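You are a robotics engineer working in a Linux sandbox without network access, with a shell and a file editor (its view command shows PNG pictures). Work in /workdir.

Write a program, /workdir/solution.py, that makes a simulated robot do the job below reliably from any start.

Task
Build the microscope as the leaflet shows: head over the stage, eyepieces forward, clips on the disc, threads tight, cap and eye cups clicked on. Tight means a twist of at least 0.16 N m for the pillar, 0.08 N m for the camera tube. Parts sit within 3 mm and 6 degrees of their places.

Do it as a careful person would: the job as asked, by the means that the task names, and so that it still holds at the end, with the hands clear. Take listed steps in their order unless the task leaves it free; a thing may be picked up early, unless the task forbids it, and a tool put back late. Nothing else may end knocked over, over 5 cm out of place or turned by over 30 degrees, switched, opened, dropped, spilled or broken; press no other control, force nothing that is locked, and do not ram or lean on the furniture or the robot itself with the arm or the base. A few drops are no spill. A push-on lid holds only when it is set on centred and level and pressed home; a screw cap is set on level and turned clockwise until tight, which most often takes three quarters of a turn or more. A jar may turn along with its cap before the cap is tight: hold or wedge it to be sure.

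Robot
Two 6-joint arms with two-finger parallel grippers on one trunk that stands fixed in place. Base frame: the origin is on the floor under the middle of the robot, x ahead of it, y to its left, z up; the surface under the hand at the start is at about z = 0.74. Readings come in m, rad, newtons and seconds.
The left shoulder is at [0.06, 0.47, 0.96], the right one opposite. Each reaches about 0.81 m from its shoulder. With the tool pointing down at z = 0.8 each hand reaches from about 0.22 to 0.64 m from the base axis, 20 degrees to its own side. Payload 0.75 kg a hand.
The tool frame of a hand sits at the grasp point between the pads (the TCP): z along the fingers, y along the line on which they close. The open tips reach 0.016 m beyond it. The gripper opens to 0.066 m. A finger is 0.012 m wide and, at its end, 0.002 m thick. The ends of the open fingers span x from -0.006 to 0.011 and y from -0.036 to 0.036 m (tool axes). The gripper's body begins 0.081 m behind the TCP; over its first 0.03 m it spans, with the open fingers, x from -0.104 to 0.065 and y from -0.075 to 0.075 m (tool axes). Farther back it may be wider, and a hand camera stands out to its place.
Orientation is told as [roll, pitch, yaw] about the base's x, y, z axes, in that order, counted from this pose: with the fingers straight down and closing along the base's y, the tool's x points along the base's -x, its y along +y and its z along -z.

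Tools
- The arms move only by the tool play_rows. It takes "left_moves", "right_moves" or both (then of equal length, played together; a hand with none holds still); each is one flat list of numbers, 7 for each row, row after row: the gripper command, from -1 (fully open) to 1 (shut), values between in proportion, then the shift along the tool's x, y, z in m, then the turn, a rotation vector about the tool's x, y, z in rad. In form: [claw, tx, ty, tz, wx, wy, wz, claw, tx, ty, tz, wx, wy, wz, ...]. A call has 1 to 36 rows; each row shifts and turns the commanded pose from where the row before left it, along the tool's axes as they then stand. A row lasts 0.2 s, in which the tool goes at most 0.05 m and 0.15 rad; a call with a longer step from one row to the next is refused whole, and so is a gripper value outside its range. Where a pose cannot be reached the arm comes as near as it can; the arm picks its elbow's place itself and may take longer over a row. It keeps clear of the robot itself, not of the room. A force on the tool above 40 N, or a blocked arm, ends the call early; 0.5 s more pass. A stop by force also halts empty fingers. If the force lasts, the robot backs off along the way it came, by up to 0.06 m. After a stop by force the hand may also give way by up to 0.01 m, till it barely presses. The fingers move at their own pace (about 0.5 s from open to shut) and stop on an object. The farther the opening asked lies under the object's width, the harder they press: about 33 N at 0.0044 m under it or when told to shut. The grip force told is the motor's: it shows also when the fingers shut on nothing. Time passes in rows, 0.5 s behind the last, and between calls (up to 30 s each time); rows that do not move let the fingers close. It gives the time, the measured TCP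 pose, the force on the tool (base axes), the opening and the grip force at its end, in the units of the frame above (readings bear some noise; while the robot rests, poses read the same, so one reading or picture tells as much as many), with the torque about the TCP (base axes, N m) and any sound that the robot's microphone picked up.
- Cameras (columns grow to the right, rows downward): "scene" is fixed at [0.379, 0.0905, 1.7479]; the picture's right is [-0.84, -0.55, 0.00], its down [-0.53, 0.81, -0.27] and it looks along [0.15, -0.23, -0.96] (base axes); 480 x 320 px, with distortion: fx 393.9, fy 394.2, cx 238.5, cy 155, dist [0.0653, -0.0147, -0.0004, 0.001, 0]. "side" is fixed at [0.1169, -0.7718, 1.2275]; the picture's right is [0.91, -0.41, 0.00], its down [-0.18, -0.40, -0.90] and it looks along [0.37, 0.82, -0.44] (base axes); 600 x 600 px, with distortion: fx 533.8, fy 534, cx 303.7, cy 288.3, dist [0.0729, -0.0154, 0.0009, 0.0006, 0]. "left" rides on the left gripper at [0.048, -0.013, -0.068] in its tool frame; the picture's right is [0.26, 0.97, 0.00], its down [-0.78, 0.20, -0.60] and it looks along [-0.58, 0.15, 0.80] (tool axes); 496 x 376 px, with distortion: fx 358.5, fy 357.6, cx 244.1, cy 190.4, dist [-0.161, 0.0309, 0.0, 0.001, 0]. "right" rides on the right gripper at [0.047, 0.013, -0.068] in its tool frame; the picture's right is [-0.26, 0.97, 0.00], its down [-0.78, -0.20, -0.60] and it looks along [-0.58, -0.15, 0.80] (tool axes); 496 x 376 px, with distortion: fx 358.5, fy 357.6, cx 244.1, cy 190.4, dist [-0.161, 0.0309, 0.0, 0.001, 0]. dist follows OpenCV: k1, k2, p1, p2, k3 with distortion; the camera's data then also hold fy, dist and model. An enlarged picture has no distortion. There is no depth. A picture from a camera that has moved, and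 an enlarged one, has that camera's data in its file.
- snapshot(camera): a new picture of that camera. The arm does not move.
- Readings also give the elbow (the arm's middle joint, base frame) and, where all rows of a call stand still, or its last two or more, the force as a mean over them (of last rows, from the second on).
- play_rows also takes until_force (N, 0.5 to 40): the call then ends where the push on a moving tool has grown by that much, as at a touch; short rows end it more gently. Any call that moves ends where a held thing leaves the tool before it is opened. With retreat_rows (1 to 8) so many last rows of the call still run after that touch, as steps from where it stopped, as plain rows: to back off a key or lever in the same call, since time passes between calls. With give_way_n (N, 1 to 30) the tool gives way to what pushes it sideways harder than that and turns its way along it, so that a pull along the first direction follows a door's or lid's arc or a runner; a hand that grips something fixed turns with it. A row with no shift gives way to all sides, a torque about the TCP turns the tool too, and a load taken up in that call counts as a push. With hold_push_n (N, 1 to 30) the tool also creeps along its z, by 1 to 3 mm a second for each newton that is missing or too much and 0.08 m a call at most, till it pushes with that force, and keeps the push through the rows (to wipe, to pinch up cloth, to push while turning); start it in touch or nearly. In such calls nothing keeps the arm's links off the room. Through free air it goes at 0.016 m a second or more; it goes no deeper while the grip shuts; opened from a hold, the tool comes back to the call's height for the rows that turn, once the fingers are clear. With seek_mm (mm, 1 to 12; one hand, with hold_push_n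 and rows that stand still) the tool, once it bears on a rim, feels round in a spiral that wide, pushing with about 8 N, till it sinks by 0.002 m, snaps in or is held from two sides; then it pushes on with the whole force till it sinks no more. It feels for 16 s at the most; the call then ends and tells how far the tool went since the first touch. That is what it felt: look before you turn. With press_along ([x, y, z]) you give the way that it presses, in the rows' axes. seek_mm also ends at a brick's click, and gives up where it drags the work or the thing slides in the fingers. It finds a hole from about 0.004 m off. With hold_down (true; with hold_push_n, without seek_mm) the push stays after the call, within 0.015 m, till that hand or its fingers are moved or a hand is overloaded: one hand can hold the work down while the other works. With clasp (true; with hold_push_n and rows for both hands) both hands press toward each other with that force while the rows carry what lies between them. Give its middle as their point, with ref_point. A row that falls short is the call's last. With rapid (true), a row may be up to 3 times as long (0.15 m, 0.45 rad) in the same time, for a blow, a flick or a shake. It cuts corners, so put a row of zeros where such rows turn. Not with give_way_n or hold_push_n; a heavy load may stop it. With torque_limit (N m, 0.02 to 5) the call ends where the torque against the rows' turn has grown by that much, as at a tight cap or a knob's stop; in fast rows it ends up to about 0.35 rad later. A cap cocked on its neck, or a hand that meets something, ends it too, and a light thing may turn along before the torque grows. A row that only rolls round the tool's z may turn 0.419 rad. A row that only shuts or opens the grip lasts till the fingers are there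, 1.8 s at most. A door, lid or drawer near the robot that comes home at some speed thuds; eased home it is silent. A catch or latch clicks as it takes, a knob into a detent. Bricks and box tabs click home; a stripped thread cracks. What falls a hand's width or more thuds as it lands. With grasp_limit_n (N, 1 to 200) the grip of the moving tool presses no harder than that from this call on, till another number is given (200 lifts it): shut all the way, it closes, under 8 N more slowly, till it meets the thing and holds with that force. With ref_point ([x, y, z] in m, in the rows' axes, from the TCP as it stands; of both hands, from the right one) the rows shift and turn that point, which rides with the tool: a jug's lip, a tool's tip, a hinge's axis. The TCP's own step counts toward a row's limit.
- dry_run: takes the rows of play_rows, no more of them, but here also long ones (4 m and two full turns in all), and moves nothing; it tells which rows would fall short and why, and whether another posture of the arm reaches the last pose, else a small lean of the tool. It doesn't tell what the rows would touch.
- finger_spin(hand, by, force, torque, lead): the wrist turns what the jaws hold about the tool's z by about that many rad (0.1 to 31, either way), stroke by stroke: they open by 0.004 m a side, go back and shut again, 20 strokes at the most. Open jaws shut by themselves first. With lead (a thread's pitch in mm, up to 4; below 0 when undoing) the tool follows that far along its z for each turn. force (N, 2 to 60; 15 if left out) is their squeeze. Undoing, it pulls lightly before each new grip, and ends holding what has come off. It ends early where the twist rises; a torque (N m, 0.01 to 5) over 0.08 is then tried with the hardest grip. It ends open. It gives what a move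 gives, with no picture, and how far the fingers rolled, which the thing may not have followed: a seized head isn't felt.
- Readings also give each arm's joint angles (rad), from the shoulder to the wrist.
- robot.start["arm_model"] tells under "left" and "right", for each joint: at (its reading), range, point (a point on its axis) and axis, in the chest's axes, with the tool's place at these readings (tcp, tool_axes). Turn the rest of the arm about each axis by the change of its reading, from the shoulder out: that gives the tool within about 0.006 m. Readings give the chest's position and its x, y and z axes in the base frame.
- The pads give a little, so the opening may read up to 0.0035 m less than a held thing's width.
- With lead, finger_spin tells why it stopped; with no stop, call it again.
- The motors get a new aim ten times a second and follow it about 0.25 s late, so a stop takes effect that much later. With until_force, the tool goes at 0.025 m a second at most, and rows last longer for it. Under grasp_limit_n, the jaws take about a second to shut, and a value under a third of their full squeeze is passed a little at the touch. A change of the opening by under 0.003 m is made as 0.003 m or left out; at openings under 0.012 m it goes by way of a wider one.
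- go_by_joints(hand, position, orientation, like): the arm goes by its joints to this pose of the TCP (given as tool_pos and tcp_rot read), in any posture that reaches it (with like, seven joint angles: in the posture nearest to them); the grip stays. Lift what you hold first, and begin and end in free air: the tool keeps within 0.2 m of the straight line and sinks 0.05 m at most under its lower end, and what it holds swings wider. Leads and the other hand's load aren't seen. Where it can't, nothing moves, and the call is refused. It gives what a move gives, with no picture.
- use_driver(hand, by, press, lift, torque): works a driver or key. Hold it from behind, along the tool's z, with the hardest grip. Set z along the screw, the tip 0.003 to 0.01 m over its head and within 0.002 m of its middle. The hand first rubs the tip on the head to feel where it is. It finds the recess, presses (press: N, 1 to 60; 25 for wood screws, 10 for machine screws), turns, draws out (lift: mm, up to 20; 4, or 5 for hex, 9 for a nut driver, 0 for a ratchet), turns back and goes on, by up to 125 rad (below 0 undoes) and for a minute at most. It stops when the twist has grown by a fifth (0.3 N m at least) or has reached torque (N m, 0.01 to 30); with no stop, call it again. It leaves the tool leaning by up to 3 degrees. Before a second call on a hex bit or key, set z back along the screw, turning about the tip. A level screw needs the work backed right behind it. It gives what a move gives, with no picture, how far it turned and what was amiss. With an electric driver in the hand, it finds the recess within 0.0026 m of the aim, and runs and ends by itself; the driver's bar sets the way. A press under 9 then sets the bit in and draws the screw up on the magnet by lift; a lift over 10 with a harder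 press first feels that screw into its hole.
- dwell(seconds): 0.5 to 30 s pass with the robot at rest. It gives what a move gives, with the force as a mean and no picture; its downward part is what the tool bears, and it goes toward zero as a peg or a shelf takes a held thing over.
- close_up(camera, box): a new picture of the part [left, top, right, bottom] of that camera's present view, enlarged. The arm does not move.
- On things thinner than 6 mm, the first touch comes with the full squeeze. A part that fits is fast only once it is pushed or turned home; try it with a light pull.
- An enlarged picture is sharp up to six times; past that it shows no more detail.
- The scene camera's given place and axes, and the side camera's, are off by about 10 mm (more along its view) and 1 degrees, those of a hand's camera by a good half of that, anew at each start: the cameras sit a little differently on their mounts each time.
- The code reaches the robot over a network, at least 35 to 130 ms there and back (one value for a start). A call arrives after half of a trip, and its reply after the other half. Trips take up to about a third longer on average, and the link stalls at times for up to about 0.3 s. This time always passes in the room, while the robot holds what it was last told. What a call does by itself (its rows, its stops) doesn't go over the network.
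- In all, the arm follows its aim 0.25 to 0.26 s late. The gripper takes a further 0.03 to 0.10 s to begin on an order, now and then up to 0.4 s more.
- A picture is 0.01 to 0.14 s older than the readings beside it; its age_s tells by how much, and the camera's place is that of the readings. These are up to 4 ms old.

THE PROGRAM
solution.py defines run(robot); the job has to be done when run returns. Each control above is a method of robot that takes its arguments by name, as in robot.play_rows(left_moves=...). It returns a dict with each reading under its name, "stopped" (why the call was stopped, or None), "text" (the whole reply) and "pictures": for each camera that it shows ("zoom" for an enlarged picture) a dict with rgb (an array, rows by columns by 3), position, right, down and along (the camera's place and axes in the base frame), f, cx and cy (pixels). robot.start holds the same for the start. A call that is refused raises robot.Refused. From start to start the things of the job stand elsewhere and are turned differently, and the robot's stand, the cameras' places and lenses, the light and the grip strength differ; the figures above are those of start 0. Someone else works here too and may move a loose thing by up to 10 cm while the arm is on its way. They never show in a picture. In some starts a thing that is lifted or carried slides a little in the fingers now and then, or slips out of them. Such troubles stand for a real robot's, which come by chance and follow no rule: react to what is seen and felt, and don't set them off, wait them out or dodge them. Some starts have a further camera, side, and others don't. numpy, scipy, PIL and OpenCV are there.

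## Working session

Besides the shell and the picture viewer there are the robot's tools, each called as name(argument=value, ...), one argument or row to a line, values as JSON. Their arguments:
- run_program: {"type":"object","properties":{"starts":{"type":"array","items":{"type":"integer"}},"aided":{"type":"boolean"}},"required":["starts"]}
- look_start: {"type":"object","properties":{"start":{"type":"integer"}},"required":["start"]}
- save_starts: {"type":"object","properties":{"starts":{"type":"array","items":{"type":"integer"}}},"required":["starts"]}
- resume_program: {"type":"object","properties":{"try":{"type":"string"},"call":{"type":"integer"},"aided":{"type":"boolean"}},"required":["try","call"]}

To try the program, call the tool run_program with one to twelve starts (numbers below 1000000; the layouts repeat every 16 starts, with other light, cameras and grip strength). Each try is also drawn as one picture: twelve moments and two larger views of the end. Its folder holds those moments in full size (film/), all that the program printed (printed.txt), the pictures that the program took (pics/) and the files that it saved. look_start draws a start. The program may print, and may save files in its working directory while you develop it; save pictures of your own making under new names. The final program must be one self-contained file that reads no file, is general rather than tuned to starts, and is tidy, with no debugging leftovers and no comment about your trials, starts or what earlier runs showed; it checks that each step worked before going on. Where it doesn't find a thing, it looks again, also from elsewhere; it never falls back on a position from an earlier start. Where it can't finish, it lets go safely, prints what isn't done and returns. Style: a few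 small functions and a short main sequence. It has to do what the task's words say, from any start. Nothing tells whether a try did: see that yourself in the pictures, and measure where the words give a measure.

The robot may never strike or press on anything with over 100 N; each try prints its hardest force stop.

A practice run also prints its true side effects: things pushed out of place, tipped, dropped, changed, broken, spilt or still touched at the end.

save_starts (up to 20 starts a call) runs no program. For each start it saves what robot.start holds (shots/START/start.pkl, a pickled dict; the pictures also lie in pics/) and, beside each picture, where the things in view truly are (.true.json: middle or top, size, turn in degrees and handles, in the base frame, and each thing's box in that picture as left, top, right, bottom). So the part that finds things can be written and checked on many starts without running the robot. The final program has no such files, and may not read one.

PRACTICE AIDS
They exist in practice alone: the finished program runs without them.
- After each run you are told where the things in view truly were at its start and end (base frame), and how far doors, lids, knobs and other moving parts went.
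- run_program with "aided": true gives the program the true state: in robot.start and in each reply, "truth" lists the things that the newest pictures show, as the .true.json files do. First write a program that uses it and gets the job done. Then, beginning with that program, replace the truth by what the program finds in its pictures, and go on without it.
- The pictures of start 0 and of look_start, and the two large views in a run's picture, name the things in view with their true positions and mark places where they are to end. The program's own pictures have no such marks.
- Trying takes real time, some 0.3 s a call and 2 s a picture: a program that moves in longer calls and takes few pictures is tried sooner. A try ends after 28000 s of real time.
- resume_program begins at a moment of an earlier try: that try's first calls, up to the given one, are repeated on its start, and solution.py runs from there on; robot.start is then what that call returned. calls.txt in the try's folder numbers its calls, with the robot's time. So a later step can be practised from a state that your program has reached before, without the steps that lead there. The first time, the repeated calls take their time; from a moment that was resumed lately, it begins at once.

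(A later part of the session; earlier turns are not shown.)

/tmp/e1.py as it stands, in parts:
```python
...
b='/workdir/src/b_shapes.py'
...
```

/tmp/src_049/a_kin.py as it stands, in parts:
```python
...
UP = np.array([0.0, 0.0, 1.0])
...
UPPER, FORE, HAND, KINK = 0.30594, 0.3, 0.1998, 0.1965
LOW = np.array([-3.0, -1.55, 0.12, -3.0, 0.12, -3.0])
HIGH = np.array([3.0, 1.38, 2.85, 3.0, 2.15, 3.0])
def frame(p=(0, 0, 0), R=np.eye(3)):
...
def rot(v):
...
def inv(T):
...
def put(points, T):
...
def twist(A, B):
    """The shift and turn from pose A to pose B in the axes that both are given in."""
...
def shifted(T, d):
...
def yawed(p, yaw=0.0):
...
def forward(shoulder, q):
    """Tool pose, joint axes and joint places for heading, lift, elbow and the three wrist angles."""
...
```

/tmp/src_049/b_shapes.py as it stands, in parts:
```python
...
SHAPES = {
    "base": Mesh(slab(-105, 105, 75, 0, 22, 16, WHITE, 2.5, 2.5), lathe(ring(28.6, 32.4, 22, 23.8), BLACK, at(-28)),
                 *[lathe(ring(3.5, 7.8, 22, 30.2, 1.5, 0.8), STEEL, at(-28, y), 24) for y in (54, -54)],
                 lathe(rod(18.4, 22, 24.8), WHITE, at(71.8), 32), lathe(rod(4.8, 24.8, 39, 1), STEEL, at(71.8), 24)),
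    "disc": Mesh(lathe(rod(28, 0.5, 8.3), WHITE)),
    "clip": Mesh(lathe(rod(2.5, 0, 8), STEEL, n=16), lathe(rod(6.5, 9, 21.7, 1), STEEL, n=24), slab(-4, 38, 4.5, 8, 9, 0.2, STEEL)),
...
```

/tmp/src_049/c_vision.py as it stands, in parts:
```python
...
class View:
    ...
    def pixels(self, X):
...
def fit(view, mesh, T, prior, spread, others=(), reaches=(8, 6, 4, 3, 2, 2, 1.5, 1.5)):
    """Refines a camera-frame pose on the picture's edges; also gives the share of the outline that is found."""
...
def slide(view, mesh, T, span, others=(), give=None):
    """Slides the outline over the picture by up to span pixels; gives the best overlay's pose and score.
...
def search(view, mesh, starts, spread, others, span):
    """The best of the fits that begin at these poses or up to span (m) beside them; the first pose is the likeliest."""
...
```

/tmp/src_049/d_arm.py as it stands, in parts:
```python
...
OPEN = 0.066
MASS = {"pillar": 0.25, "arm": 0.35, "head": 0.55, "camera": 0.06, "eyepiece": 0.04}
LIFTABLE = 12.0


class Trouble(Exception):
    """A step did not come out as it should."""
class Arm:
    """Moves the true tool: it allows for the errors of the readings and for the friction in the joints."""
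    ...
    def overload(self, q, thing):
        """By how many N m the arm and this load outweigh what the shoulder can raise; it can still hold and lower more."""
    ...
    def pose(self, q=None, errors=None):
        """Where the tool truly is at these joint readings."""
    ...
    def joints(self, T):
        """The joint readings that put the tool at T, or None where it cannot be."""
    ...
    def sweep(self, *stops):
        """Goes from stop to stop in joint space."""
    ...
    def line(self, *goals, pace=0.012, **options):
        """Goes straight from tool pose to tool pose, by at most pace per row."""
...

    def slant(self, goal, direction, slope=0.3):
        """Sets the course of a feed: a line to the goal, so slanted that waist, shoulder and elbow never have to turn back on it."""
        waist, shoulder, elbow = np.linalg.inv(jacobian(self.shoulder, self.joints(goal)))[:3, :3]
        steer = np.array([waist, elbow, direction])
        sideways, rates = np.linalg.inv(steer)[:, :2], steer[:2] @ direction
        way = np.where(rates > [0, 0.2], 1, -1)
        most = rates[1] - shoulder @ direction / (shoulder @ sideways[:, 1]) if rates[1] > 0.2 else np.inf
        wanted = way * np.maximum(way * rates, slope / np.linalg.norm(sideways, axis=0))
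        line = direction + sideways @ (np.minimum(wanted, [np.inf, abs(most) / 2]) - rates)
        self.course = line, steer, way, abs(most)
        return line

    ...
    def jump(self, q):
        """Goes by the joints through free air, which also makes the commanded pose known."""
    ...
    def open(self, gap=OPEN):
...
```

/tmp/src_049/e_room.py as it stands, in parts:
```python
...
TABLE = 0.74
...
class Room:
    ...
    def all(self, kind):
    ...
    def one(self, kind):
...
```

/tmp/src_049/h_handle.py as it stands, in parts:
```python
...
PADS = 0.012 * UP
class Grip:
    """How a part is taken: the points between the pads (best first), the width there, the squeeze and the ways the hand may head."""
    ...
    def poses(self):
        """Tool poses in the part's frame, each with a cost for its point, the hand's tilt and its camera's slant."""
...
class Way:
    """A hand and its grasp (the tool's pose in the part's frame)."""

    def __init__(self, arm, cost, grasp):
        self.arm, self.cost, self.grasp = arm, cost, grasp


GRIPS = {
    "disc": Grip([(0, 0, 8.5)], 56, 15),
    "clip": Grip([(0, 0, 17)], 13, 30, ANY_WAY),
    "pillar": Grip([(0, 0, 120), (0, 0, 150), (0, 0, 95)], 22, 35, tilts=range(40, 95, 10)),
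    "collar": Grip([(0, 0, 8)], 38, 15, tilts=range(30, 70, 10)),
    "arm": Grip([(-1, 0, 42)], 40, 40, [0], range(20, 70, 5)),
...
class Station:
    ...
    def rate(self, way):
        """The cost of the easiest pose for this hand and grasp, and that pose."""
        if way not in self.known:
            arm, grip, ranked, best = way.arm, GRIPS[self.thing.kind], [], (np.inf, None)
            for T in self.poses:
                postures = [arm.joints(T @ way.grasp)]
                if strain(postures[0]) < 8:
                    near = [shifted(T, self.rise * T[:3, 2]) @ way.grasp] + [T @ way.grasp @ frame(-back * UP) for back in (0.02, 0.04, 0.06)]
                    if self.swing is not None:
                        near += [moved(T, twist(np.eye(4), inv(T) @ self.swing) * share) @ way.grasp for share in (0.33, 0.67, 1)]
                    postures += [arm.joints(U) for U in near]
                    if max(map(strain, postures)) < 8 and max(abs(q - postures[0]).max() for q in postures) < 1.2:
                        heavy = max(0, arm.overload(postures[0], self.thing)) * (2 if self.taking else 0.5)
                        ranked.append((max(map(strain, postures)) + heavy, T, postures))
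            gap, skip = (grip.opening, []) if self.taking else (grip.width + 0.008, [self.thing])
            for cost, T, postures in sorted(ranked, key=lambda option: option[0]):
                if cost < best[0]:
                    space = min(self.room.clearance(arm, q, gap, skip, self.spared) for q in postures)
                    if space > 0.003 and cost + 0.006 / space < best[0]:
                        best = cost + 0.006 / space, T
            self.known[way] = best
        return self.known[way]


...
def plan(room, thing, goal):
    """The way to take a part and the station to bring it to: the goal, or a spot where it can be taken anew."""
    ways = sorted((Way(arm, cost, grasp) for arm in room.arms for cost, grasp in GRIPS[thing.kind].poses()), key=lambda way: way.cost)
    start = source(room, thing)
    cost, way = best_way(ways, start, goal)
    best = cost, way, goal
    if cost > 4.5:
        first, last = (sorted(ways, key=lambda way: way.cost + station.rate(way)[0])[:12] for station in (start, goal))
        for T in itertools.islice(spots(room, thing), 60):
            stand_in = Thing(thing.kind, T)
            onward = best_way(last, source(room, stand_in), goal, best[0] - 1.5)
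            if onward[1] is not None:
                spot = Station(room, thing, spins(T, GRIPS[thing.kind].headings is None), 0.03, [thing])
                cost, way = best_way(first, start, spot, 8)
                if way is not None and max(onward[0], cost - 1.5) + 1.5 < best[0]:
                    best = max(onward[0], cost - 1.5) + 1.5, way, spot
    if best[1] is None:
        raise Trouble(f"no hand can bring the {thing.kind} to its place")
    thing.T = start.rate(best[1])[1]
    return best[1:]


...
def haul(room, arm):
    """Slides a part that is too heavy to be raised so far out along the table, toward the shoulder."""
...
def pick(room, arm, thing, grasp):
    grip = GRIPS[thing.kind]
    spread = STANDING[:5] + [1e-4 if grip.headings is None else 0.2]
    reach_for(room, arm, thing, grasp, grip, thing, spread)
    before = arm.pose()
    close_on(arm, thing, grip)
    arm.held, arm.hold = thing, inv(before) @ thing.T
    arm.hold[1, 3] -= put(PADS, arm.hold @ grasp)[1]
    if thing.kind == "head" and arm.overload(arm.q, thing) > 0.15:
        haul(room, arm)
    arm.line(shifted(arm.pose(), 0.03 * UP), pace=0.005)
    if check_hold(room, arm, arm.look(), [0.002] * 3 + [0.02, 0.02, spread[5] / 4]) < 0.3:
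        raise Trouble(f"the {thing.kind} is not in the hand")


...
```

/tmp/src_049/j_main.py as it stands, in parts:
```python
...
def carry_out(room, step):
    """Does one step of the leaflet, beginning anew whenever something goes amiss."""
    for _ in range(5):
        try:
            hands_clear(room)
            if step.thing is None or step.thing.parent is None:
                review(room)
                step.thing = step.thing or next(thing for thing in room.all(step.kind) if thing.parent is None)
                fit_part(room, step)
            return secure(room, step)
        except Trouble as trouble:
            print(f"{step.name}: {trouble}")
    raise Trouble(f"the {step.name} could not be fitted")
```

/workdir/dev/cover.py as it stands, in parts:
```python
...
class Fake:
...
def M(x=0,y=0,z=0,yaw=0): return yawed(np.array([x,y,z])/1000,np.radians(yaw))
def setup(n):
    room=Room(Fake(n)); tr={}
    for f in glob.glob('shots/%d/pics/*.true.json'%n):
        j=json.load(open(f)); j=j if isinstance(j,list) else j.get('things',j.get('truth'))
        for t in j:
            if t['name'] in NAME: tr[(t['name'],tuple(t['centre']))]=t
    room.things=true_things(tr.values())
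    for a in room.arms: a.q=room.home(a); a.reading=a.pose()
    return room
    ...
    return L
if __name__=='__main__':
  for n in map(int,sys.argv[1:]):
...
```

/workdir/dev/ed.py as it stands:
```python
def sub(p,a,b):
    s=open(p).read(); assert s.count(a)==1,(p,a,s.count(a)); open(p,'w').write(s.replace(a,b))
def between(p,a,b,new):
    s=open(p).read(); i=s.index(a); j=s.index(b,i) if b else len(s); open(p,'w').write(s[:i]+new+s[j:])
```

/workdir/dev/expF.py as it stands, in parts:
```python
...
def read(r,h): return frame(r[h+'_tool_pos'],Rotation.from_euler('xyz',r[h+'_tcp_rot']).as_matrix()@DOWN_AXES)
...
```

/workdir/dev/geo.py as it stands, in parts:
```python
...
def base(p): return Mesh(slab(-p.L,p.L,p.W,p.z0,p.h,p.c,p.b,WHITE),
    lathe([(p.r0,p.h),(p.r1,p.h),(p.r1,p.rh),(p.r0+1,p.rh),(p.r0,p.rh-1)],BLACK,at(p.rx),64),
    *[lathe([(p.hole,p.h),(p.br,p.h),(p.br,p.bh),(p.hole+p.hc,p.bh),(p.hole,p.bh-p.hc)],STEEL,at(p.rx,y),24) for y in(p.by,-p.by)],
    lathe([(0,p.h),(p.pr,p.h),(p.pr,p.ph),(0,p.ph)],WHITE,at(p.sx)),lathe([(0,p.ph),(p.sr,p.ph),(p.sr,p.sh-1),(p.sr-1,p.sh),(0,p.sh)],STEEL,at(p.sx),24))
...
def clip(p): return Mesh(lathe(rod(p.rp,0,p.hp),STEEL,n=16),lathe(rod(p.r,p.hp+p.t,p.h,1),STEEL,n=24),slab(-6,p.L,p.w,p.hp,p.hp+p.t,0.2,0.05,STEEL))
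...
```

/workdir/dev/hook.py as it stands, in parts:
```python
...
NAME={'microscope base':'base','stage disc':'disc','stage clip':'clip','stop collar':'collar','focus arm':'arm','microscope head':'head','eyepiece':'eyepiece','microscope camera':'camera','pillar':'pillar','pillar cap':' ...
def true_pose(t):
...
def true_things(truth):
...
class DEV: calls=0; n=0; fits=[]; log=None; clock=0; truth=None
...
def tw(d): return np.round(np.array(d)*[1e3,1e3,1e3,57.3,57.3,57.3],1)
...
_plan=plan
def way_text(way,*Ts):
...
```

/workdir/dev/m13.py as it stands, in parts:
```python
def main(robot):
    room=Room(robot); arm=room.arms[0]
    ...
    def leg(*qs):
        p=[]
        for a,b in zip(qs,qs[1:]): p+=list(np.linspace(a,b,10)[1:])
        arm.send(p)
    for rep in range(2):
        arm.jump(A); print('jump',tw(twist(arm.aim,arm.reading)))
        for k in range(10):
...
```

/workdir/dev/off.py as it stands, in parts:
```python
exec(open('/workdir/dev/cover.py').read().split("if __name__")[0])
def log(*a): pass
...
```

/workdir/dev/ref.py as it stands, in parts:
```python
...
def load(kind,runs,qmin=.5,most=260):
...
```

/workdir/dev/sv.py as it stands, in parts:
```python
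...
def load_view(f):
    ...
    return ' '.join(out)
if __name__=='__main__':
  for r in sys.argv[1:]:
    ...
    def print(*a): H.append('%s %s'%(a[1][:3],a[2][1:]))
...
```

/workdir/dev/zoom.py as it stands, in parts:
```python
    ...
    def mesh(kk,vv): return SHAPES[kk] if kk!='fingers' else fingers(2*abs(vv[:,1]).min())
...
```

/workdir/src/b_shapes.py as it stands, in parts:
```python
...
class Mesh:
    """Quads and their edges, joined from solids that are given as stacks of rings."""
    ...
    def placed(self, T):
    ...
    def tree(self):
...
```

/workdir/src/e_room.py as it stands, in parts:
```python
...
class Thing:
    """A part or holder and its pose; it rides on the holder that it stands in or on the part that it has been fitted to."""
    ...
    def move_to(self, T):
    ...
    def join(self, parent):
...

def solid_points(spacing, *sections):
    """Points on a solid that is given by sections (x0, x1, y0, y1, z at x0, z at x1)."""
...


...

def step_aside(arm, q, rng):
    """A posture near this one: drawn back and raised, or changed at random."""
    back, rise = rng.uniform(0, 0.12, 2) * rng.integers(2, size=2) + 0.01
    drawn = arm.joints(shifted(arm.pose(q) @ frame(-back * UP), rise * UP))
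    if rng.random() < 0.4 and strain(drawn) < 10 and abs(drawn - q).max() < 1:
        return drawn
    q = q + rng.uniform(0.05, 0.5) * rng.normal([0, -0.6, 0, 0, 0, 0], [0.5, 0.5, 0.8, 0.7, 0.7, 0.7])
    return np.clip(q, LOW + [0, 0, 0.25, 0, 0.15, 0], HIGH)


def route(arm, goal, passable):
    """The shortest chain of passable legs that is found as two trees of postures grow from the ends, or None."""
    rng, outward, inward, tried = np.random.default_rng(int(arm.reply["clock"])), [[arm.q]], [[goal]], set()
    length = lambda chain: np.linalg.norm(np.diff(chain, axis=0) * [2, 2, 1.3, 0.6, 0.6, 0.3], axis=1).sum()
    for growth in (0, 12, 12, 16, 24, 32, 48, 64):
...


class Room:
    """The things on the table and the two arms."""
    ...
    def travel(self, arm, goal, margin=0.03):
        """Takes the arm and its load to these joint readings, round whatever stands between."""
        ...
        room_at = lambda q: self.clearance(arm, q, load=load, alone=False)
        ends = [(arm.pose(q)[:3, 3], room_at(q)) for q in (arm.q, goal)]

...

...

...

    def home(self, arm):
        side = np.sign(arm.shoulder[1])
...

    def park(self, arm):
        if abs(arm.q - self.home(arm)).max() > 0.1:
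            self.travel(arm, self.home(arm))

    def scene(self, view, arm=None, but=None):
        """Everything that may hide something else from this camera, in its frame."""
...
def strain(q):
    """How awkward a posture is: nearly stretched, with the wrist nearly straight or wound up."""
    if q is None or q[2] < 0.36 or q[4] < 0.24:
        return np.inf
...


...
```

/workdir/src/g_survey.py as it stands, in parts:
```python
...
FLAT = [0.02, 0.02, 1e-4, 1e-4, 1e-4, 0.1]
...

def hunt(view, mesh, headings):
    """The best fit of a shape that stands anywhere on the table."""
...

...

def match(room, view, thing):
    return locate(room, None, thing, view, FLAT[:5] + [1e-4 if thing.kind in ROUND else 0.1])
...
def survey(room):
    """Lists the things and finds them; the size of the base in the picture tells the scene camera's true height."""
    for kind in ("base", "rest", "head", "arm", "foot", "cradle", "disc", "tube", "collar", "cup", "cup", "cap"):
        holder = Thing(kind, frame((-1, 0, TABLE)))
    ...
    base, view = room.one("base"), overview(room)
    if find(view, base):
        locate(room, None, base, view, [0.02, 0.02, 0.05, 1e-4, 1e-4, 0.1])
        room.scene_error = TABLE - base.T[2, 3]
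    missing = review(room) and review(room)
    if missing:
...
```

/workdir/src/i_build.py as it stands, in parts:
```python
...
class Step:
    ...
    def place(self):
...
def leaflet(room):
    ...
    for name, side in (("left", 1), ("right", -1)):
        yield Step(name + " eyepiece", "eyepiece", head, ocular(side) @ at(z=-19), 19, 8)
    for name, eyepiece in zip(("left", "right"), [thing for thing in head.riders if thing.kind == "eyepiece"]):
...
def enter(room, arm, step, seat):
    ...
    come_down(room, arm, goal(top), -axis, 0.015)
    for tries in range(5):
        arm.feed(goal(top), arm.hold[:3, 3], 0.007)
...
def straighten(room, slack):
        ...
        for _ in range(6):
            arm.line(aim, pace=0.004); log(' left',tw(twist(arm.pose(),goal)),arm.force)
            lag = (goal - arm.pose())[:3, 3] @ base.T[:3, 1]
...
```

```bash
cd /workdir; cat > /tmp/sh.py <<'P'
exec(open('/workdir/dev/sv.py').read().split("if __name__")[0])
def shade(view,mesh,T):
    uv=view.pixels(put(mesh.tree.data,T)).astype(int); uv=np.unique(uv,axis=0); uv=uv[((uv>=0)&(uv<view.size)).all(1)]
    g=view.rgb.mean(2); return np.median(g[uv[:,1],uv[:,0]])/np.median(g[200:600,200:700])
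for dd in sorted(glob.glob('/workdir/runs/049*')):
    f=sorted(glob.glob(dd+'/o*.png'))[0]; v,d=load_view(f); tr=[true_pose(t) for t in d['truth']]; B=next(T for k,T in tr if k=='base')
    T=slide(v,SHAPES['base'],inv(v.T)@B,40,give=np.array([1,1,0]))[0]
    for _ in range(3): T,q=fit(v,SHAPES['base'],T,T,[.02,.02,.05,1e-4,1e-4,.1])
    A=T@inv(B); out=[]
    for k,U in tr:
        if k in('tube','collar','cup','cap','disc'):
            s=k[:3]
            for m in([k,'cup' if k=='collar' else 'collar'] if k in('cup','collar') else [k]):
                W,q=search(v,SHAPES[m],[A@U],FLAT[:5]+[1e-4],[],.008); s+=' q%.2f'%q
                if m==k: s+=' s%.2f'%shade(v,SHAPES[m],W)
            out.append(s)
    print(dd[-2:],'%.0f'%np.median(v.rgb[200:600,200:700]),' | '.join(out))
P
python /tmp/sh.py
```

```text
16 167 dis q0.97 s1.41 | col q0.70 s0.42 q0.50 | cap q0.95 s0.45 | cup q0.59 s0.22 q0.67 | cup q0.62 s0.24 q0.63 | tub q0.71 s0.88
17 115 dis q0.93 s1.47 | col q0.68 s0.43 q0.45 | cap q0.93 s0.39 | cup q0.67 s0.25 q0.67 | cup q0.62 s0.21 q0.75 | tub q0.72 s1.15
18 106 dis q0.88 s1.49 | col q0.73 s0.52 q0.47 | cap q0.79 s0.47 | cup q0.58 s0.23 q0.62 | cup q0.60 s0.26 q0.58 | tub q0.66 s1.08
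19 135 dis q0.85 s1.44 | col q0.69 s0.42 q0.39 | cap q0.90 s0.39 | cup q0.59 s0.24 q0.62 | cup q0.62 s0.27 q0.66 | tub q0.78 s1.28
20 130 dis q0.97 s1.46 | col q0.75 s0.43 q0.42 | cap q0.92 s0.48 | cup q0.63 s0.24 q0.68 | cup q0.62 s0.22 q0.65 | tub q0.65 s0.84
21 140 dis q0.85 s1.43 | col q0.75 s0.43 q0.55 | cap q0.95 s0.50 | cup q0.66 s0.20 q0.70 | cup q0.67 s0.23 q0.71 | tub q0.75 s1.02
22 138 dis q0.98 s1.61 | col q0.65 s0.41 q0.46 | cap q0.90 s0.38 | cup q0.54 s0.21 q0.61 | cup q0.57 s0.21 q0.62 | tub q0.60 s0.73
23 158 dis q0.79 s1.44 | col q0.65 s0.40 q0.44 | cap q0.93 s0.43 | cup q0.60 s0.24 q0.62 | cup q0.66 s0.29 q0.65 | tub q0.69 s1.14
24 138 dis q0.85 s1.49 | col q0.75 s0.48 q0.46 | cap q0.94 s0.45 | cup q0.61 s0.23 q0.68 | cup q0.64 s0.27 q0.65 | tub q0.72 s0.92
25 183 dis q0.97 s1.35 | col q0.76 s0.39 q0.46 | cap q0.95 s0.37 | cup q0.67 s0.23 q0.70 | cup q0.69 s0.26 q0.71 | tub q0.61 s0.82
26 131 dis q0.85 s1.46 | col q0.81 s0.51 q0.52 | cap q0.96 s0.42 | cup q0.67 s0.22 q0.71 | cup q0.68 s0.25 q0.71 | tub q0.77 s0.92
31 126 dis q0.76 s1.51 | col q0.71 s0.40 q0.52 | cap q0.95 s0.43 | cup q0.63 s0.21 q0.66 | cup q0.65 s0.25 q0.63 | tub q0.82 s1.01
```

```bash
cd /workdir; cat > /tmp/e3.py <<'P'
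exec(open('/workdir/dev/ed.py').read())
g='/workdir/src/g_survey.py'
between(g,'def hunt','def match','''def shade(view, mesh, T):
    """How bright a shape's patch of the picture is beside the table."""
    u, v = np.clip(view.pixels(put(mesh.tree.data, T)).astype(int), 0, view.size - 1).T
    return (np.median(view.rgb[v, u]) + 1) / np.median(view.rgb[200:600, 200:700])


def hunt(view, kind, mesh, headings):
    """The best fit of a shape that stands anywhere on the table, and its quality."""
    tiles = itertools.product(np.arange(0.23, 0.78, 0.08), np.arange(-0.31, 0.3, 0.08), [TABLE])
    peaks = [slide(view, mesh, inv(view.T) @ yawed(p, np.radians(a)), 42, give=np.array([1, 1, 0])) for p in tiles for a in headings]
    spread = FLAT[:5] + [0.1 if len(headings) > 1 else 1e-4]
    fits = [search(view, mesh, [T], spread, [], 0.006) for T, _ in sorted(peaks, key=lambda peak: -peak[1])[:12]]
    T, quality = max(fits, key=lambda found: found[1] - 0.4 * (kind in SHADES and abs(np.log(shade(view, mesh, found[0]) / SHADES[kind]))))
    return view.T @ T, quality


def find(view, thing):
    """Searches the table for a thing with what it holds; tells whether it was found."""
    mesh = Mesh(*thing.mesh.solids, *(solid for rider in thing.riders if not rider.fitted for solid in rider.mesh.placed(inv(thing.T) @ rider.T)))
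    for headings in [[0]] if thing.kind in ROUND else [range(-30, 31, 5), range(0, 360, 5)]:
        T, quality = hunt(view, thing.kind, mesh, headings)
        print('hunt',thing.kind,'%.2f'%quality)
        if quality > 0.42:
            thing.move_to(T)
            return True
    return False


''')
sub(g,'"disc", "tube", "collar", "cup", "cup", "cap")','"disc", "cap", "cup", "cup", "collar", "tube")')
sub(g,'''ROUND = ''','''SHADES = {"disc": 1.45, "tube": 1.0, "collar": 0.45, "cap": 0.43, "cup": 0.24}
ROUND = ''')
P
python /tmp/e3.py; (python dev/sv.py 049_start1 049_start31 049_start26 > /tmp/s1.txt 2>&1 &) ; timeout 560 python dev/sv.py 049_start2{0,1,2,3,4,5}; sleep 5; cat /tmp/s1.txt
```

```text
start20 dz 8 39s bas .77 bas .87 res .60 hea .65 arm .66 foo .69 cra .78 dis .97 cap .92 cup .64 cup .62 col .75 tub .65 
    bas 0.0/0 eye 1.2 eye 0.7 cli 1.5/-1 cli 1.2/-1 hea 1.4/-0 arm 0.5/-1 pil 1.2 cam 1.1 dis 2.1 cap 1.9 cup 1.8 cup 2.7 col 1.5 tub 1.1
start21 dz 4 39s bas .85 bas .89 res .70 hea .66 arm .72 foo .64 cra .75 dis .85 cap .95 cup .68 cup .66 col .76 tub .61 
    bas 0.0/-0 eye 1.4 eye 1.6 cli 1.7/0 cli 2.6/0 hea 0.6/-0 arm 1.6/0 pil 1.6 cam 1.0 dis 0.8 cap 0.5 cup 1.0 cup 0.9 col 0.2 tub 3.6
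start22 dz 6 40s bas .79 bas .83 res .59 hea .60 arm .60 foo .55 cra .69 dis .98 cap .90 cup .58 cup .55 col .67 tub .60 
    bas 0.0/-0 eye 0.8 eye 0.3 cli 0.5/0 cli 0.4/0 hea 1.7/0 arm 1.2/-1 pil 1.3 cam 1.2 dis 1.0 cap 1.4 cup 2.8 cup 2.8 col 1.3 tub 1.3
start23 dz -8 41s bas .76 bas .83 res .63 hea .58 arm .64 foo .65 cra .70 dis .79 cap .93 cup .60 cup .62 col .66 tub .69 
    bas 0.0/0 eye 1.6 eye 1.7 cli 2.6/0 cli 2.7/0 hea 0.7/1 arm 1.6/0 pil 1.9 cam 1.6 dis 1.3 cap 2.6 cup 2.6 cup 3.8 col 1.7 tub 2.2
start24 dz 23 37s bas .48 bas .87 res .63 hea .63 arm .67 foo .71 cra .73 dis .85 cap .94 cup .60 cup .64 col .75 tub .61 
    bas 0.0/0 eye 1.3 eye 1.0 cli 1.3/-0 cli 1.1/-0 hea 1.8/-0 arm 0.4/-0 pil 1.4 cam 0.5 dis 2.1 cap 1.7 cup 0.7 cup 0.4 col 1.8 tub 3.4
start25 dz 2 38s bas .85 bas .86 res .69 hea .63 arm .67 foo .68 cra .76 dis .97 cap .95 cup .66 cup .70 col .76 tub .60 
    bas 0.0/0 eye 0.4 eye 0.9 cli 1.4/-1 cli 1.6/-1 hea 2.0/-0 arm 1.4/-1 pil 3.1 cam 1.9 dis 2.0 cap 1.7 cup 3.2 cup 1.7 col 1.2 tub 1.1
start16 dz 2 40s bas .87 bas .88 res .72 hea .64 arm .67 foo .66 cra .79 dis .97 cap .96 cup .63 cup .60 col .70 tub .70 
    bas 0.0/-0 eye 1.2 eye 0.5 cli 1.7/-0 cli 1.3/-0 hea 1.4/-0 arm 1.2/-1 pil 1.2 cam 0.6 dis 1.7 cap 1.3 cup 1.9 cup 1.6 col 1.7 tub 0.7
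start17 dz 24 39s bas .49 bas .81 res .66 hea .61 arm .64 foo .53 cra .69 dis .93 cap .93 cup .67 cup .62 col .68 tub .65 
    bas 0.0/-0 eye 2.0 eye 2.6 cli 3.7/-0 cli 3.3/-0 hea 2.2/0 arm 0.2/-0 pil 1.0 cam 2.0 dis 1.6 cap 0.8 cup 0.9 cup 1.1 col 0.5 tub 2.6
start18 dz 0 40s bas .84 bas .83 res .62 hea .60 arm .63 foo .67 cra .71 dis .88 cap .79 cup .57 cup .60 col .74 tub .60 
    bas 0.0/0 eye 1.2 eye 1.8 cli 2.1/0 cli 2.5/0 hea 0.2/0 arm 1.0/-0 pil 0.4 cam 1.2 dis 1.3 cap 2.3 cup 2.0 cup 1.4 col 1.4 tub 3.9
start19 dz 18 40s bas .60 bas .87 res .58 hea .66 arm .66 foo .67 cra .74 dis .85 cap .90 cup .59 cup .61 col .69 tub .78 
    bas 0.0/0 eye 0.9 eye 1.0 cli 1.8/-0 cli 1.6/-0 hea 0.8/0 arm 0.5/0 pil 0.5 cam 1.1 dis 1.2 cap 1.1 cup 0.6 cup 0.8 col 1.1 tub 0.4
start31 dz -21 37s bas .57 bas .86 res .68 hea .61 arm .70 foo .69 cra .75 dis .76 cap .95 cup .65 cup .62 col .71 tub .82 
    bas 0.0/0 eye 2.0 eye 1.4 cli 1.2/-0 cli 1.2/-0 hea 3.1/-0 arm 1.6/-1 pil 1.9 cam 2.0 dis 2.3 cap 2.1 cup 1.6 cup 2.0 col 2.6 tub 1.2
start26 dz 30 39s bas .48 bas .88 res .68 hea .66 arm .68 foo .73 cra .78 dis .85 cap .96 cup .68 cup .68 col .81 tub .77 
    bas 0.0/0 eye 1.6 eye 2.3 cli 3.4/1 cli 2.9/1 hea 1.8/0 arm 2.4/0 pil 2.0 cam 2.2 dis 2.3 cap 1.8 cup 3.2 cup 2.7 col 1.8 tub 2.8
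```

```bash
cd /workdir; cat > /tmp/e4.py <<'P'
exec(open('/workdir/dev/ed.py').read())
g='/workdir/src/g_survey.py'
sub(g,"        print('hunt',thing.kind,'%.2f'%quality)\n","")
sub(g,'''    if find(view, base):
        locate(room, None, base, view, [0.02, 0.02, 0.05, 1e-4, 1e-4, 0.1])
        room.scene_error = TABLE - base.T[2, 3]
''','''    base.T = hunt(view, "base", base.mesh, range(-45, 46, 5))[0]
    if locate(room, None, base, view, [0.02, 0.02, 0.05, 1e-4, 1e-4, 0.1]) > 0.6:
        room.scene_error = TABLE - base.T[2, 3]
''')
i='/workdir/src/i_build.py'
s=open(i).read(); s='\n'.join(l for l in s.split('\n') if not l.strip().startswith('log(')); s=s.replace("; log(' left',tw(twist(arm.pose(),goal)),arm.force)",""); open(i,'w').write(s)
P
python /tmp/e4.py; cat > dev/dry.py <<'P'
# kinematic dry run of the whole job with perfect sensing: python dev/dry.py layouts...
exec(open('/workdir/dev/cover.py').read().split("def setup")[0])
import builtins
OUT=[]
def log(*a): pass
def print(*a): OUT.append('!!'+' '.join(map(str,a)))
def setup(n):
    room=Room(Fake(n)); tr={}; room.robot.Refused=KeyError
    for f in glob.glob('/workdir/shots/%d/pics/*.true.json'%n):
        j=json.load(open(f)); j=j if isinstance(j,list) else j.get('things',j.get('truth'))
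        for t in j:
            if t['name'] in NAME: tr[(t['name'],tuple(t['centre']))]=t
    room.things=true_things(tr.values())
    if not room.all('rest'):
        e=sorted(room.all('eyepiece')+room.all('clip'),key=lambda t:t.T[1,3]); d=(e[-1].T-e[0].T)[:3,3]; room.things.append(Thing('rest',yawed((*e[0].T[:2,3],.74),np.arctan2(-d[0],d[1]))@frame((0,.079,0))))
    room.things=[t for t in room.things if t.kind not in('eyepiece','clip')]
    for k,p,h in HOLDERS['rest']: room.things.append(Thing(k,room.one('rest').T@yawed(p,h))); room.things[-1].join(room.one('rest'))
    room.one('pillar').join(room.one('foot')); room.one('camera').join(room.one('cradle'))
    room.left_edge=max(.18,room.one('head').T[1,3]+.055); room.right_edge=min(t.T[1,3] for t in room.things)
    for a in room.arms: a.q=room.home(a); a.reading=a.aim=a.pose(); a.reply=dict(clock=n,stopped=None)
    return room
def setq(s,q):
    if q is None: raise Trouble('dry: out of reach')
    s.q=q; s.reading=s.aim=s.pose(); s.reply['clock']+=1
def follow(s,path,**k):
    if s.held is not None and MASS.get(s.held.kind,0)>.2:
        lean=max(np.degrees(np.arccos(min(1,(s.pose(q)@s.hold)[2,2]))) for q in path); ov=max([s.overload(b,s.held) for a,b in zip([s.q]+path,path) if b[1]<a[1]-1e-4]+[-9])
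        if lean>12: OUT.append('lean%d'%lean)
        if ov>.45: OUT.append('raise%.2f'%ov)
    setq(s,path[-1]); return True
Arm.follow=follow
def feed(s,goal,point=None,short=0,pace=0): setq(s,s.joints(shifted(goal,-short*s.course[0]))); return short*s.course[0]
def drive(s,d,depth,force,goal=None,shakes=0):
    if force>=25: s.sounds+=1; return 0
    depth=min(depth,.002) if force==2 else depth-.001
    setq(s,s.joints(shifted(s.pose(),d*depth))); return depth
Arm.feed,Arm.drive,Arm.jump=feed,drive,lambda s,q:setq(s,q)
def _open(s,gap=OPEN): s.gap=gap
Arm.open=_open
def close_on(arm,thing,grip):
    arm.gap=grip.width; DEV.k=getattr(DEV,'k',0)+1 if grip.force==200 else 0; arm.torque=np.array([0,0,1.*(DEV.k>5)]); arm.force=np.zeros(3)
def look(s): v=copy.copy(s.last_view); v.T=s.pose()@s.mount; return v
Arm.look=look
def locate(*a,**k): return 1
def check_hold(*a,**k): return 1
def review(room): return []
def plan(room,thing,goal):
    way,st=_plan(room,thing,goal); a=way.arm; qs=a.joints(thing.T@way.grasp),a.joints(st.rate(way)[1]@way.grasp)
    OUT.append(way_text(way).split()[0]+('f' if abs(qs[0][3])>1.8 else '')+('F' if abs(qs[1][3])>1.8 else '')+('(%.1f)'%st.rate(way)[0] if st is goal else '>')
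      +('[ov %.1f %.1f]'%tuple(a.overload(q,thing) for q in qs) if max(a.overload(q,thing) for q in qs)>0 else '')+('@%d,%d'%tuple(1000*put(PADS,way.grasp)[[0,2]]+.5) if len(GRIPS[thing.kind].points)>1 else ''))
    return way,st
def dry(n,only=None):
    room=setup(n); t0=time.time()
    for step in leaflet(room):
        OUT.append('| '+step.kind[:3]); DEV.k=0
        if only is None or step.kind in only:
            try: carry_out(room,step); continue
            except Trouble as e: OUT.append('FAILED')
        for a in room.arms: a.held=None; a.gap=OPEN; setq(a,room.home(a))
        t=step.thing or next(t for t in room.all(step.kind) if not t.fitted); t.move_to(step.place()); t.join(step.target)
        if OUT[-1]!='FAILED': OUT.pop()
    builtins.print(n,' '.join(OUT),'%.0fs'%(time.time()-t0),flush=True); OUT.clear()
if __name__=='__main__':
    only=[a for a in sys.argv[1:] if not a.isdigit()] or None
    for n in sys.argv[1:]:
        if n.isdigit(): dry(int(n),only)
P
cat > dev/dry.sh <<'P'
#!/bin/bash
cd /workdir; export OMP_NUM_THREADS=1 OPENBLAS_NUM_THREADS=1
python dev/dry.py 0 1 2 3 4 5 6 7 "$@" > /tmp/dry_a.txt 2>&1 & python dev/dry.py 8 9 10 11 12 13 14 15 "$@" > /tmp/dry_b.txt 2>&1; wait; cat /tmp/dry_a.txt /tmp/dry_b.txt
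P
python - <<'P'
exec(open('/workdir/dev/ed.py').read())
j='/workdir/src/j_main.py'
sub(j,'step.thing is None or step.thing.parent is None','step.thing is None or not step.thing.fitted')
sub(j,'if thing.parent is None)','if not thing.fitted)')
sub(j,'range(5)','range(2)')
sub('/workdir/src/h_handle.py','''    arm.held, arm.hold = thing, inv(before) @ thing.T
''','''    arm.held, arm.hold = thing, inv(before) @ thing.T
    thing.join(None)
''')
P
timeout 570 bash dev/dry.sh pillar | cut -c1-220
```

```text
0 | pil L70^>[ov 1.1 -2.2]@0,120 raise1.06 !!pillar: no free way for the left arm !!pillar: no free way for the left arm FAILED 36s
1 | pil L80^f(2.6)[ov -0.4 1.0]@0,150 lean121 4s
2 | pil L60^(1.1)[ov 0.8 -0.1]@0,150 raise0.76 !!pillar: no free way for the left arm lean20 raise0.55 L60^(1.1)@0,120 lean84 26s
3 | pil L70^(2.1)[ov 1.1 0.7]@0,120 raise1.05 !!pillar: no free way for the left arm !!pillar: no free way for the left arm FAILED 27s
4 | pil L70^f(1.8)[ov -0.1 0.6]@0,120 lean113 5s
5 | pil L60^>[ov 0.5 -0.4]@0,120 raise0.52 raise0.45 R60^(1.0)@0,120 lean58 17s
6 | pil L70^(2.0)[ov 0.5 0.7]@0,120 raise0.52 lean125 4s
7 | pil R80^F(0.8)[ov 1.2 -1.3]@0,150 raise1.15 !!pillar: no free way for the right arm !!pillar: no free way for the right arm FAILED 26s
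8 | pil L70^(2.4)[ov 0.4 0.8]@0,120 lean120 4s
9 | pil L80^fF(1.8)[ov 1.0 0.4]@0,150 raise1.03 !!pillar: no free way for the left arm !!pillar: no free way for the left arm FAILED 27s
10 | pil L80^f(2.2)[ov 0.2 0.9]@0,150 lean120 4s
11 | pil L60^(2.2)[ov 0.4 0.7]@0,120 lean112 4s
12 | pil L60^(2.6)[ov -0.0 0.8]@0,150 3s
13 | pil L70^(2.2)[ov -0.1 0.8]@0,120 lean114 5s
14 | pil L70^(1.9)[ov 0.0 0.5]@0,120 lean112 4s
15 | pil L70^>[ov 1.1 -4.5]@0,150 raise1.10 !!pillar: no free way for the left arm !!pillar: no free way for the left arm FAILED 50s
```

```bash
cd /workdir; cat > /tmp/e5.py <<'P'
exec(open('/workdir/dev/ed.py').read())
d='/workdir/src/d_arm.py'; e='/workdir/src/e_room.py'; h='/workdir/src/h_handle.py'
sub(d,'LIFTABLE = 12.0\n','LIFTABLE, SPARE = 12.0, 0.45\n')
between(e,'def step_aside','def route','''def step_aside(arm, q, rng):
    """A posture near this one: drawn back and raised, swung about the wrist, or changed at random."""
    T, overloaded = arm.pose(q), arm.overload(q, arm.held) > SPARE
    back, rise = rng.uniform(0, 0.12, 2) * rng.integers(2, size=2) + 0.01
    wrist, swung = frame(put(-HAND * UP, T)), rng.random() < 0.25 + 0.5 * overloaded
    near = arm.joints(wrist @ frame(R=rot(rng.uniform([-0.2, -0.2, -1.3], [0.2, 0.2, 1.3]))) @ inv(wrist) @ T if swung
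                      else shifted(T @ frame(-back * UP), rise * UP))
    if (swung or rng.random() < 0.5) and strain(near) < 10 and abs(near - q).max() < 1.4:
        return np.r_[q[:3], near[3:]] if swung else near
    step = rng.uniform(0.05, 0.5) * rng.normal([0, -0.6, 0, 0, 0, 0], [0.5, 0.5, 0.8, 0.7, 0.7, 0.7])
    return np.clip(q + step * [1, not overloaded, 1, 1, 1, 1], LOW + [0, 0, 0.25, 0, 0.15, 0], HIGH)


''')
between(e,'        ends = [(arm.pose(q)','    def home','''        lean = lambda q: np.arccos(min(1, (arm.pose(q) @ arm.hold)[2, 2])) if heavy(arm.held) else 0
        ends = [(arm.pose(q)[:3, 3], room_at(q)) for q in (arm.q, goal)]

        def free(q):
            tip, least = arm.pose(q)[:3, 3], margin / ease
            return lean(q) < 0.35 * ease + max(lean(arm.q), lean(goal)) \\
                and room_at(q) >= min(least, *(space + 5 * least * np.linalg.norm(tip - end) - 0.002 for end, space in ends))

        def passable(a, b):
            path = np.linspace(a, b, 2 + int(abs((b - a) * [2, 2, 1.3, 1, 1, 0.6]).max() / 0.05))[1:]
            return bool(b[1] > a[1] - 0.001 or all(arm.overload(q, arm.held) < SPARE + 0.05 * (ease - 1) for q in path)) \\
                and all(free(q) for first in (3, 1, 2, 0) for q in path[first::4])

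        for ease in (1, 1.5, 2.3, 3.5):
            if stops := route(arm, goal, passable):
                return arm.sweep(*stops)
        raise Trouble(f"no free way for the {arm.name} arm")

''')
sub(e,'''            self.travel(arm, self.home(arm))
''','''            self.travel(arm, self.home(arm))
            arm.jump(self.home(arm))
''')
sub(e,'''def solid_points''','''def heavy(thing):
    return thing is not None and MASS.get(thing.kind, 0) > 0.2


def solid_points''')
sub(h,'''    """A hand and its grasp (the tool's pose in the part's frame)."""

    def __init__(self, arm, cost, grasp):
        self.arm, self.cost, self.grasp = arm, cost, grasp
''','''    """A hand, its grasp (the tool's pose in the part's frame) and the side to which its wrist has to stay wound, if any."""

    def __init__(self, arm, cost, grasp, wound=0):
        self.arm, self.cost, self.grasp, self.wound = arm, cost, grasp, wound
''')
sub(h,'Grip([(0, 0, 120), (0, 0, 150), (0, 0, 95)], 22, 35, tilts=range(40, 95, 10))','Grip([(0, 0, 72), (0, 0, 98), (0, 0, 120), (0, 0, 150)], 25, 35, tilts=range(40, 95, 10))')
sub(h,'if strain(postures[0]) < 8:','if strain(postures[0]) < 8 and way.wound * (postures[0][3] + postures[0][5]) > -1.2:')
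sub(h,'''heavy = max(0, arm.overload(postures[0], self.thing)) * (2 if self.taking else 0.5)
                        ranked.append((max(map(strain, postures)) + heavy, T, postures))''','''toil = max(0, arm.overload(postures[0], self.thing)) * (2 if self.taking else 1)
                        ranked.append((max(map(strain, postures)) + toil, T, postures))''')
sub(h,'''    ways = sorted((Way(arm, cost, grasp) for arm in room.arms for cost, grasp in GRIPS[thing.kind].poses()), key=lambda way: way.cost)
''','''    ways = [Way(arm, cost, grasp, wound) for cost, grasp in sorted(GRIPS[thing.kind].poses(), key=lambda pose: pose[0])
            for arm in room.arms for wound in ((1, -1) if heavy(thing) else (0,))]
''')
sub(h,'''    if thing.kind == "head" and arm.overload(arm.q, thing) > 0.15:
        haul(room, arm)
    arm.line(shifted(arm.pose(), 0.03 * UP), pace=0.005)
''','''    if thing.kind == "head" and arm.overload(arm.q, thing) > 0.15:
        haul(room, arm)
    arm.lift(0.03)
''')
sub(d,'''    def slant(''','''    def lift(self, height):
        """Raises the tool: straight up, or by the elbow alone where the shoulder cannot."""
        _, axes, places = forward(self.shoulder, self.q)
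        way = np.cross(axes[2], places[4] - places[2]) if self.overload(self.q, self.held) > SPARE else UP
        self.line(shifted(self.pose(), height * way / way[2]), pace=0.005)

    def slant(''')
P
python /tmp/e5.py; timeout 570 bash dev/dry.sh pillar | cut -c1-220
```

```text
0 | pil L70^>[ov 1.1 -5.3]@0,120 lean41 R50^(1.1)@0,72 42s
1 | pil L50^>[ov 0.0 -2.4]@0,72 R50^(1.0)@0,72 24s
2 | pil L60^(1.4)[ov 0.8 -0.2]@0,150 4s
3 | pil L70^>[ov 1.1 -5.1]@0,98 !!pillar: a place is out of the left arm's reach !!pillar: no free way for the left arm FAILED 60s
4 | pil L60^(2.4)[ov -0.1 0.5]@0,150 6s
5 | pil L50^>[ov 0.6 -0.1]@0,72 lean15 R50^(1.1)@0,72 21s
6 | pil L60^>[ov 0.7 -0.2]@0,120 R50^(1.3)[ov -4.2 0.1]@0,72 25s
7 | pil R80^fF(0.8)[ov 1.0 -1.3]@0,150 lean18 6s
8 | pil L60^>[ov 0.5 0.0]@0,98 lean17 R50^(1.6)[ov -4.3 0.2]@0,72 24s
9 | pil L80^f>[ov 1.0 -3.8]@0,150 lean34 raise0.54 R60^(1.3)[ov -0.5 0.1]@0,98 45s
10 | pil L50^>[ov 0.8 -1.3]@0,72 lean16 raise0.57 R50^(1.8)[ov -2.9 0.4]@0,72 52s
11 | pil L60^>[ov 0.5 -0.3]@0,98 lean29 R50^(1.4)[ov -1.6 0.2]@0,72 36s
12 | pil L50^>[ov 0.3 -0.0]@0,72 R50^(0.8)@0,72 lean15 25s
13 | pil L60^(2.7)[ov -0.5 0.6]@0,150 raise0.45 5s
14 | pil L50^>[ov 0.4 -3.0]@0,72 R50^(1.0)@0,72 24s
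15 | pil L70^>[ov 1.1 -4.5]@0,150 lean22 R50^(1.1)[ov 0.0 -0.2]@0,72 39s
```

```bash
cd /workdir; cat > /tmp/t.py <<'P'
exec(open('/workdir/dev/dry.py').read().split("if __name__")[0])
import traceback
_lift=Arm.lift
def lift(s,h):
    builtins.print('lift from',np.degrees(s.q).round(),s.pose()[:3,3]); _lift(s,h); builtins.print(' to',np.degrees(s.q).round(), s.overload(s.q,s.held))
Arm.lift=lift
_f=fit_part
def fit_part(room,step):
    try: _f(room,step)
    except Trouble: builtins.print(traceback.format_exc()[-900:]); raise
dry(3,['pillar'])
P
python /tmp/t.py
```

```text
lift from [-27.  79.  31. -86.  18. -88.] [0.71 0.07 0.85]
Traceback (most recent call last):
  File "/tmp/t.py", line 9, in fit_part
    try: _f(room,step)
         ~~^^^^^^^^^^^
  File "<string>", line 1556, in fit_part
  File "<string>", line 1344, in fetch
  File "<string>", line 1225, in pick
  File "/tmp/t.py", line 5, in lift
    builtins.print('lift from',np.degrees(s.q).round(),s.pose()[:3,3]); _lift(s,h); builtins.print(' to',np.degrees(s.q).round(), s.overload(s.q,s.held))
                                                                        ~~~~~^^^^^
  File "<string>", line 535, in lift
  File "<string>", line 527, in line
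Trouble: a place is out of the left arm's reach

3 | pil L70^>[ov 1.1 -5.1]@0,98 !!pillar: a place is out of the left arm's reach !!pillar: no free way for the left arm FAILED 58s
```

```bash
cd /workdir; python - <<'P'
exec(open('/workdir/dev/ed.py').read())
e='/workdir/src/e_room.py'
sub(e,'if q is None or q[2] < 0.36 or q[4] < 0.24:','if q is None or q[2] < 0.36 or q[4] < 0.24 or (q > HIGH - 0.05).any() or (q < LOW + 0.05).any():')
P
timeout 575 bash dev/dry.sh arm head | cut -c1-260
```

```text
0 | arm R45^(3.2)[ov -0.8 0.3] lean13 | hea L25>[ov 2.2 -0.2]@19,75 raise2.04 R15^>[ov -0.6 0.1]@16,72 R15^>[ov 0.1 -1.2]@16,72 R15^>[ov -1.2 0.1]@16,72 !!head: no hand can bring the head to its place R15^>[ov 0.1 -1.2]@16,72 R15^>[ov -1.2 0.1]@16,72 R15^>[ov 
1 | arm R50^(1.3) | hea L20>[ov 1.1 0.4]@12,70 raise0.99 R20(2.0)[ov -1.0 0.7]@12,70 19s
2 | arm !!focus arm: no hand can bring the arm to its place !!focus arm: no hand can bring the arm to its place FAILED | hea L20^>[ov 1.6 -4.3]@19,75 raise1.53 L5^>@12,70 L5^>@12,70 L5^>@12,70 !!head: no hand can bring the head to its place L5^>@12,70 L5^>@12,
3 | arm R45^(1.4) | hea L15>[ov 1.6 -1.6]@12,70 raise1.47 R20(2.0)[ov 0.5 0.7]@12,70 lean15 20s
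4 | arm R50^f(1.3) lean13 | hea L15>[ov 1.3 -1.5]@12,70 raise1.15 R20(2.1)[ov 0.4 0.8]@12,70 20s
5 | arm R50^(1.8)[ov -0.8 0.3] lean12 | hea L15>[ov 0.7 0.6]@12,70 raise0.57 raise0.68 R30(1.7)[ov -0.9 0.8]@19,80 lean15 18s
6 | arm R40^>[ov -1.2 0.3] R55^(2.3)[ov -0.0 0.3] | hea L20>[ov 1.8 -0.5]@12,70 raise1.71 L0>@12,70 R35(2.4)[ov 0.3 1.1]@19,80 lean19 27s
7 | arm R40^(1.2) | hea L30>[ov 2.0 -1.1]@19,80 raise1.94 L0>@12,70 R20(0.8)[ov 0.5 -0.1]@12,70 raise0.47 40s
8 | arm R50f(2.3)[ov -1.5 0.7] lean12 raise0.66 | hea L20>[ov 1.5 -0.6]@12,70 raise1.36 L10>[ov -0.8 1.0]@12,70 lean18 raise1.00 R5^>[ov -1.5 0.2]@12,70 R15>[ov 0.1 1.5]@12,70 lean12 raise1.48 !!head: no hand can bring the head to its place L10>[ov -0.8 1.0]@1
9 | arm R20^> R55^(2.2)[ov -1.4 0.6] | hea L25^>[ov 2.1 -0.2]@19,75 raise2.03 R30(2.7)[ov -0.2 1.3]@19,80 raise1.26 22s
10 | arm R50(2.4)[ov -1.2 0.8] | hea L20>[ov 2.0 -0.3]@12,70 raise1.93 L0>[ov -1.2 1.1]@12,70 raise1.07 R10>[ov -1.5 0.5]@12,70 raise0.55 L0>[ov -0.6 1.1]@12,70 raise1.07 !!head: no hand can bring the head to its place R10>[ov -1.5 0.5]@12,70 raise0.55 L0>[ov 
11 | arm R50f(2.0)[ov -1.9 0.6] | hea L20>[ov 1.8 -0.6]@12,70 raise1.71 L10>[ov -0.8 0.8]@12,70 raise0.86 R30(1.8)[ov -1.1 0.9]@19,80 lean16 27s
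12 | arm R40^(1.3) | hea L15>[ov 0.8 -1.4]@12,70 raise0.69 R20(0.8)[ov 0.3 -0.1]@12,70 29s
13 | arm R50^f(1.3) | hea L15>[ov 0.9 -1.5]@12,70 raise0.77 R20(2.0)[ov 0.4 0.7]@12,70 21s
14 | arm R40^(1.6)[ov -0.6 0.0] | hea L20>[ov 1.8 -0.7]@12,70 raise1.68 R20(1.5)[ov 1.3 0.5]@12,70 raise1.21 24s
15 | arm R45^(1.4) lean13 | hea L25^>[ov 2.3 -1.6]@19,80 raise2.16 R20(1.6)[ov 0.6 0.5]@12,70 raise0.56 22s
```

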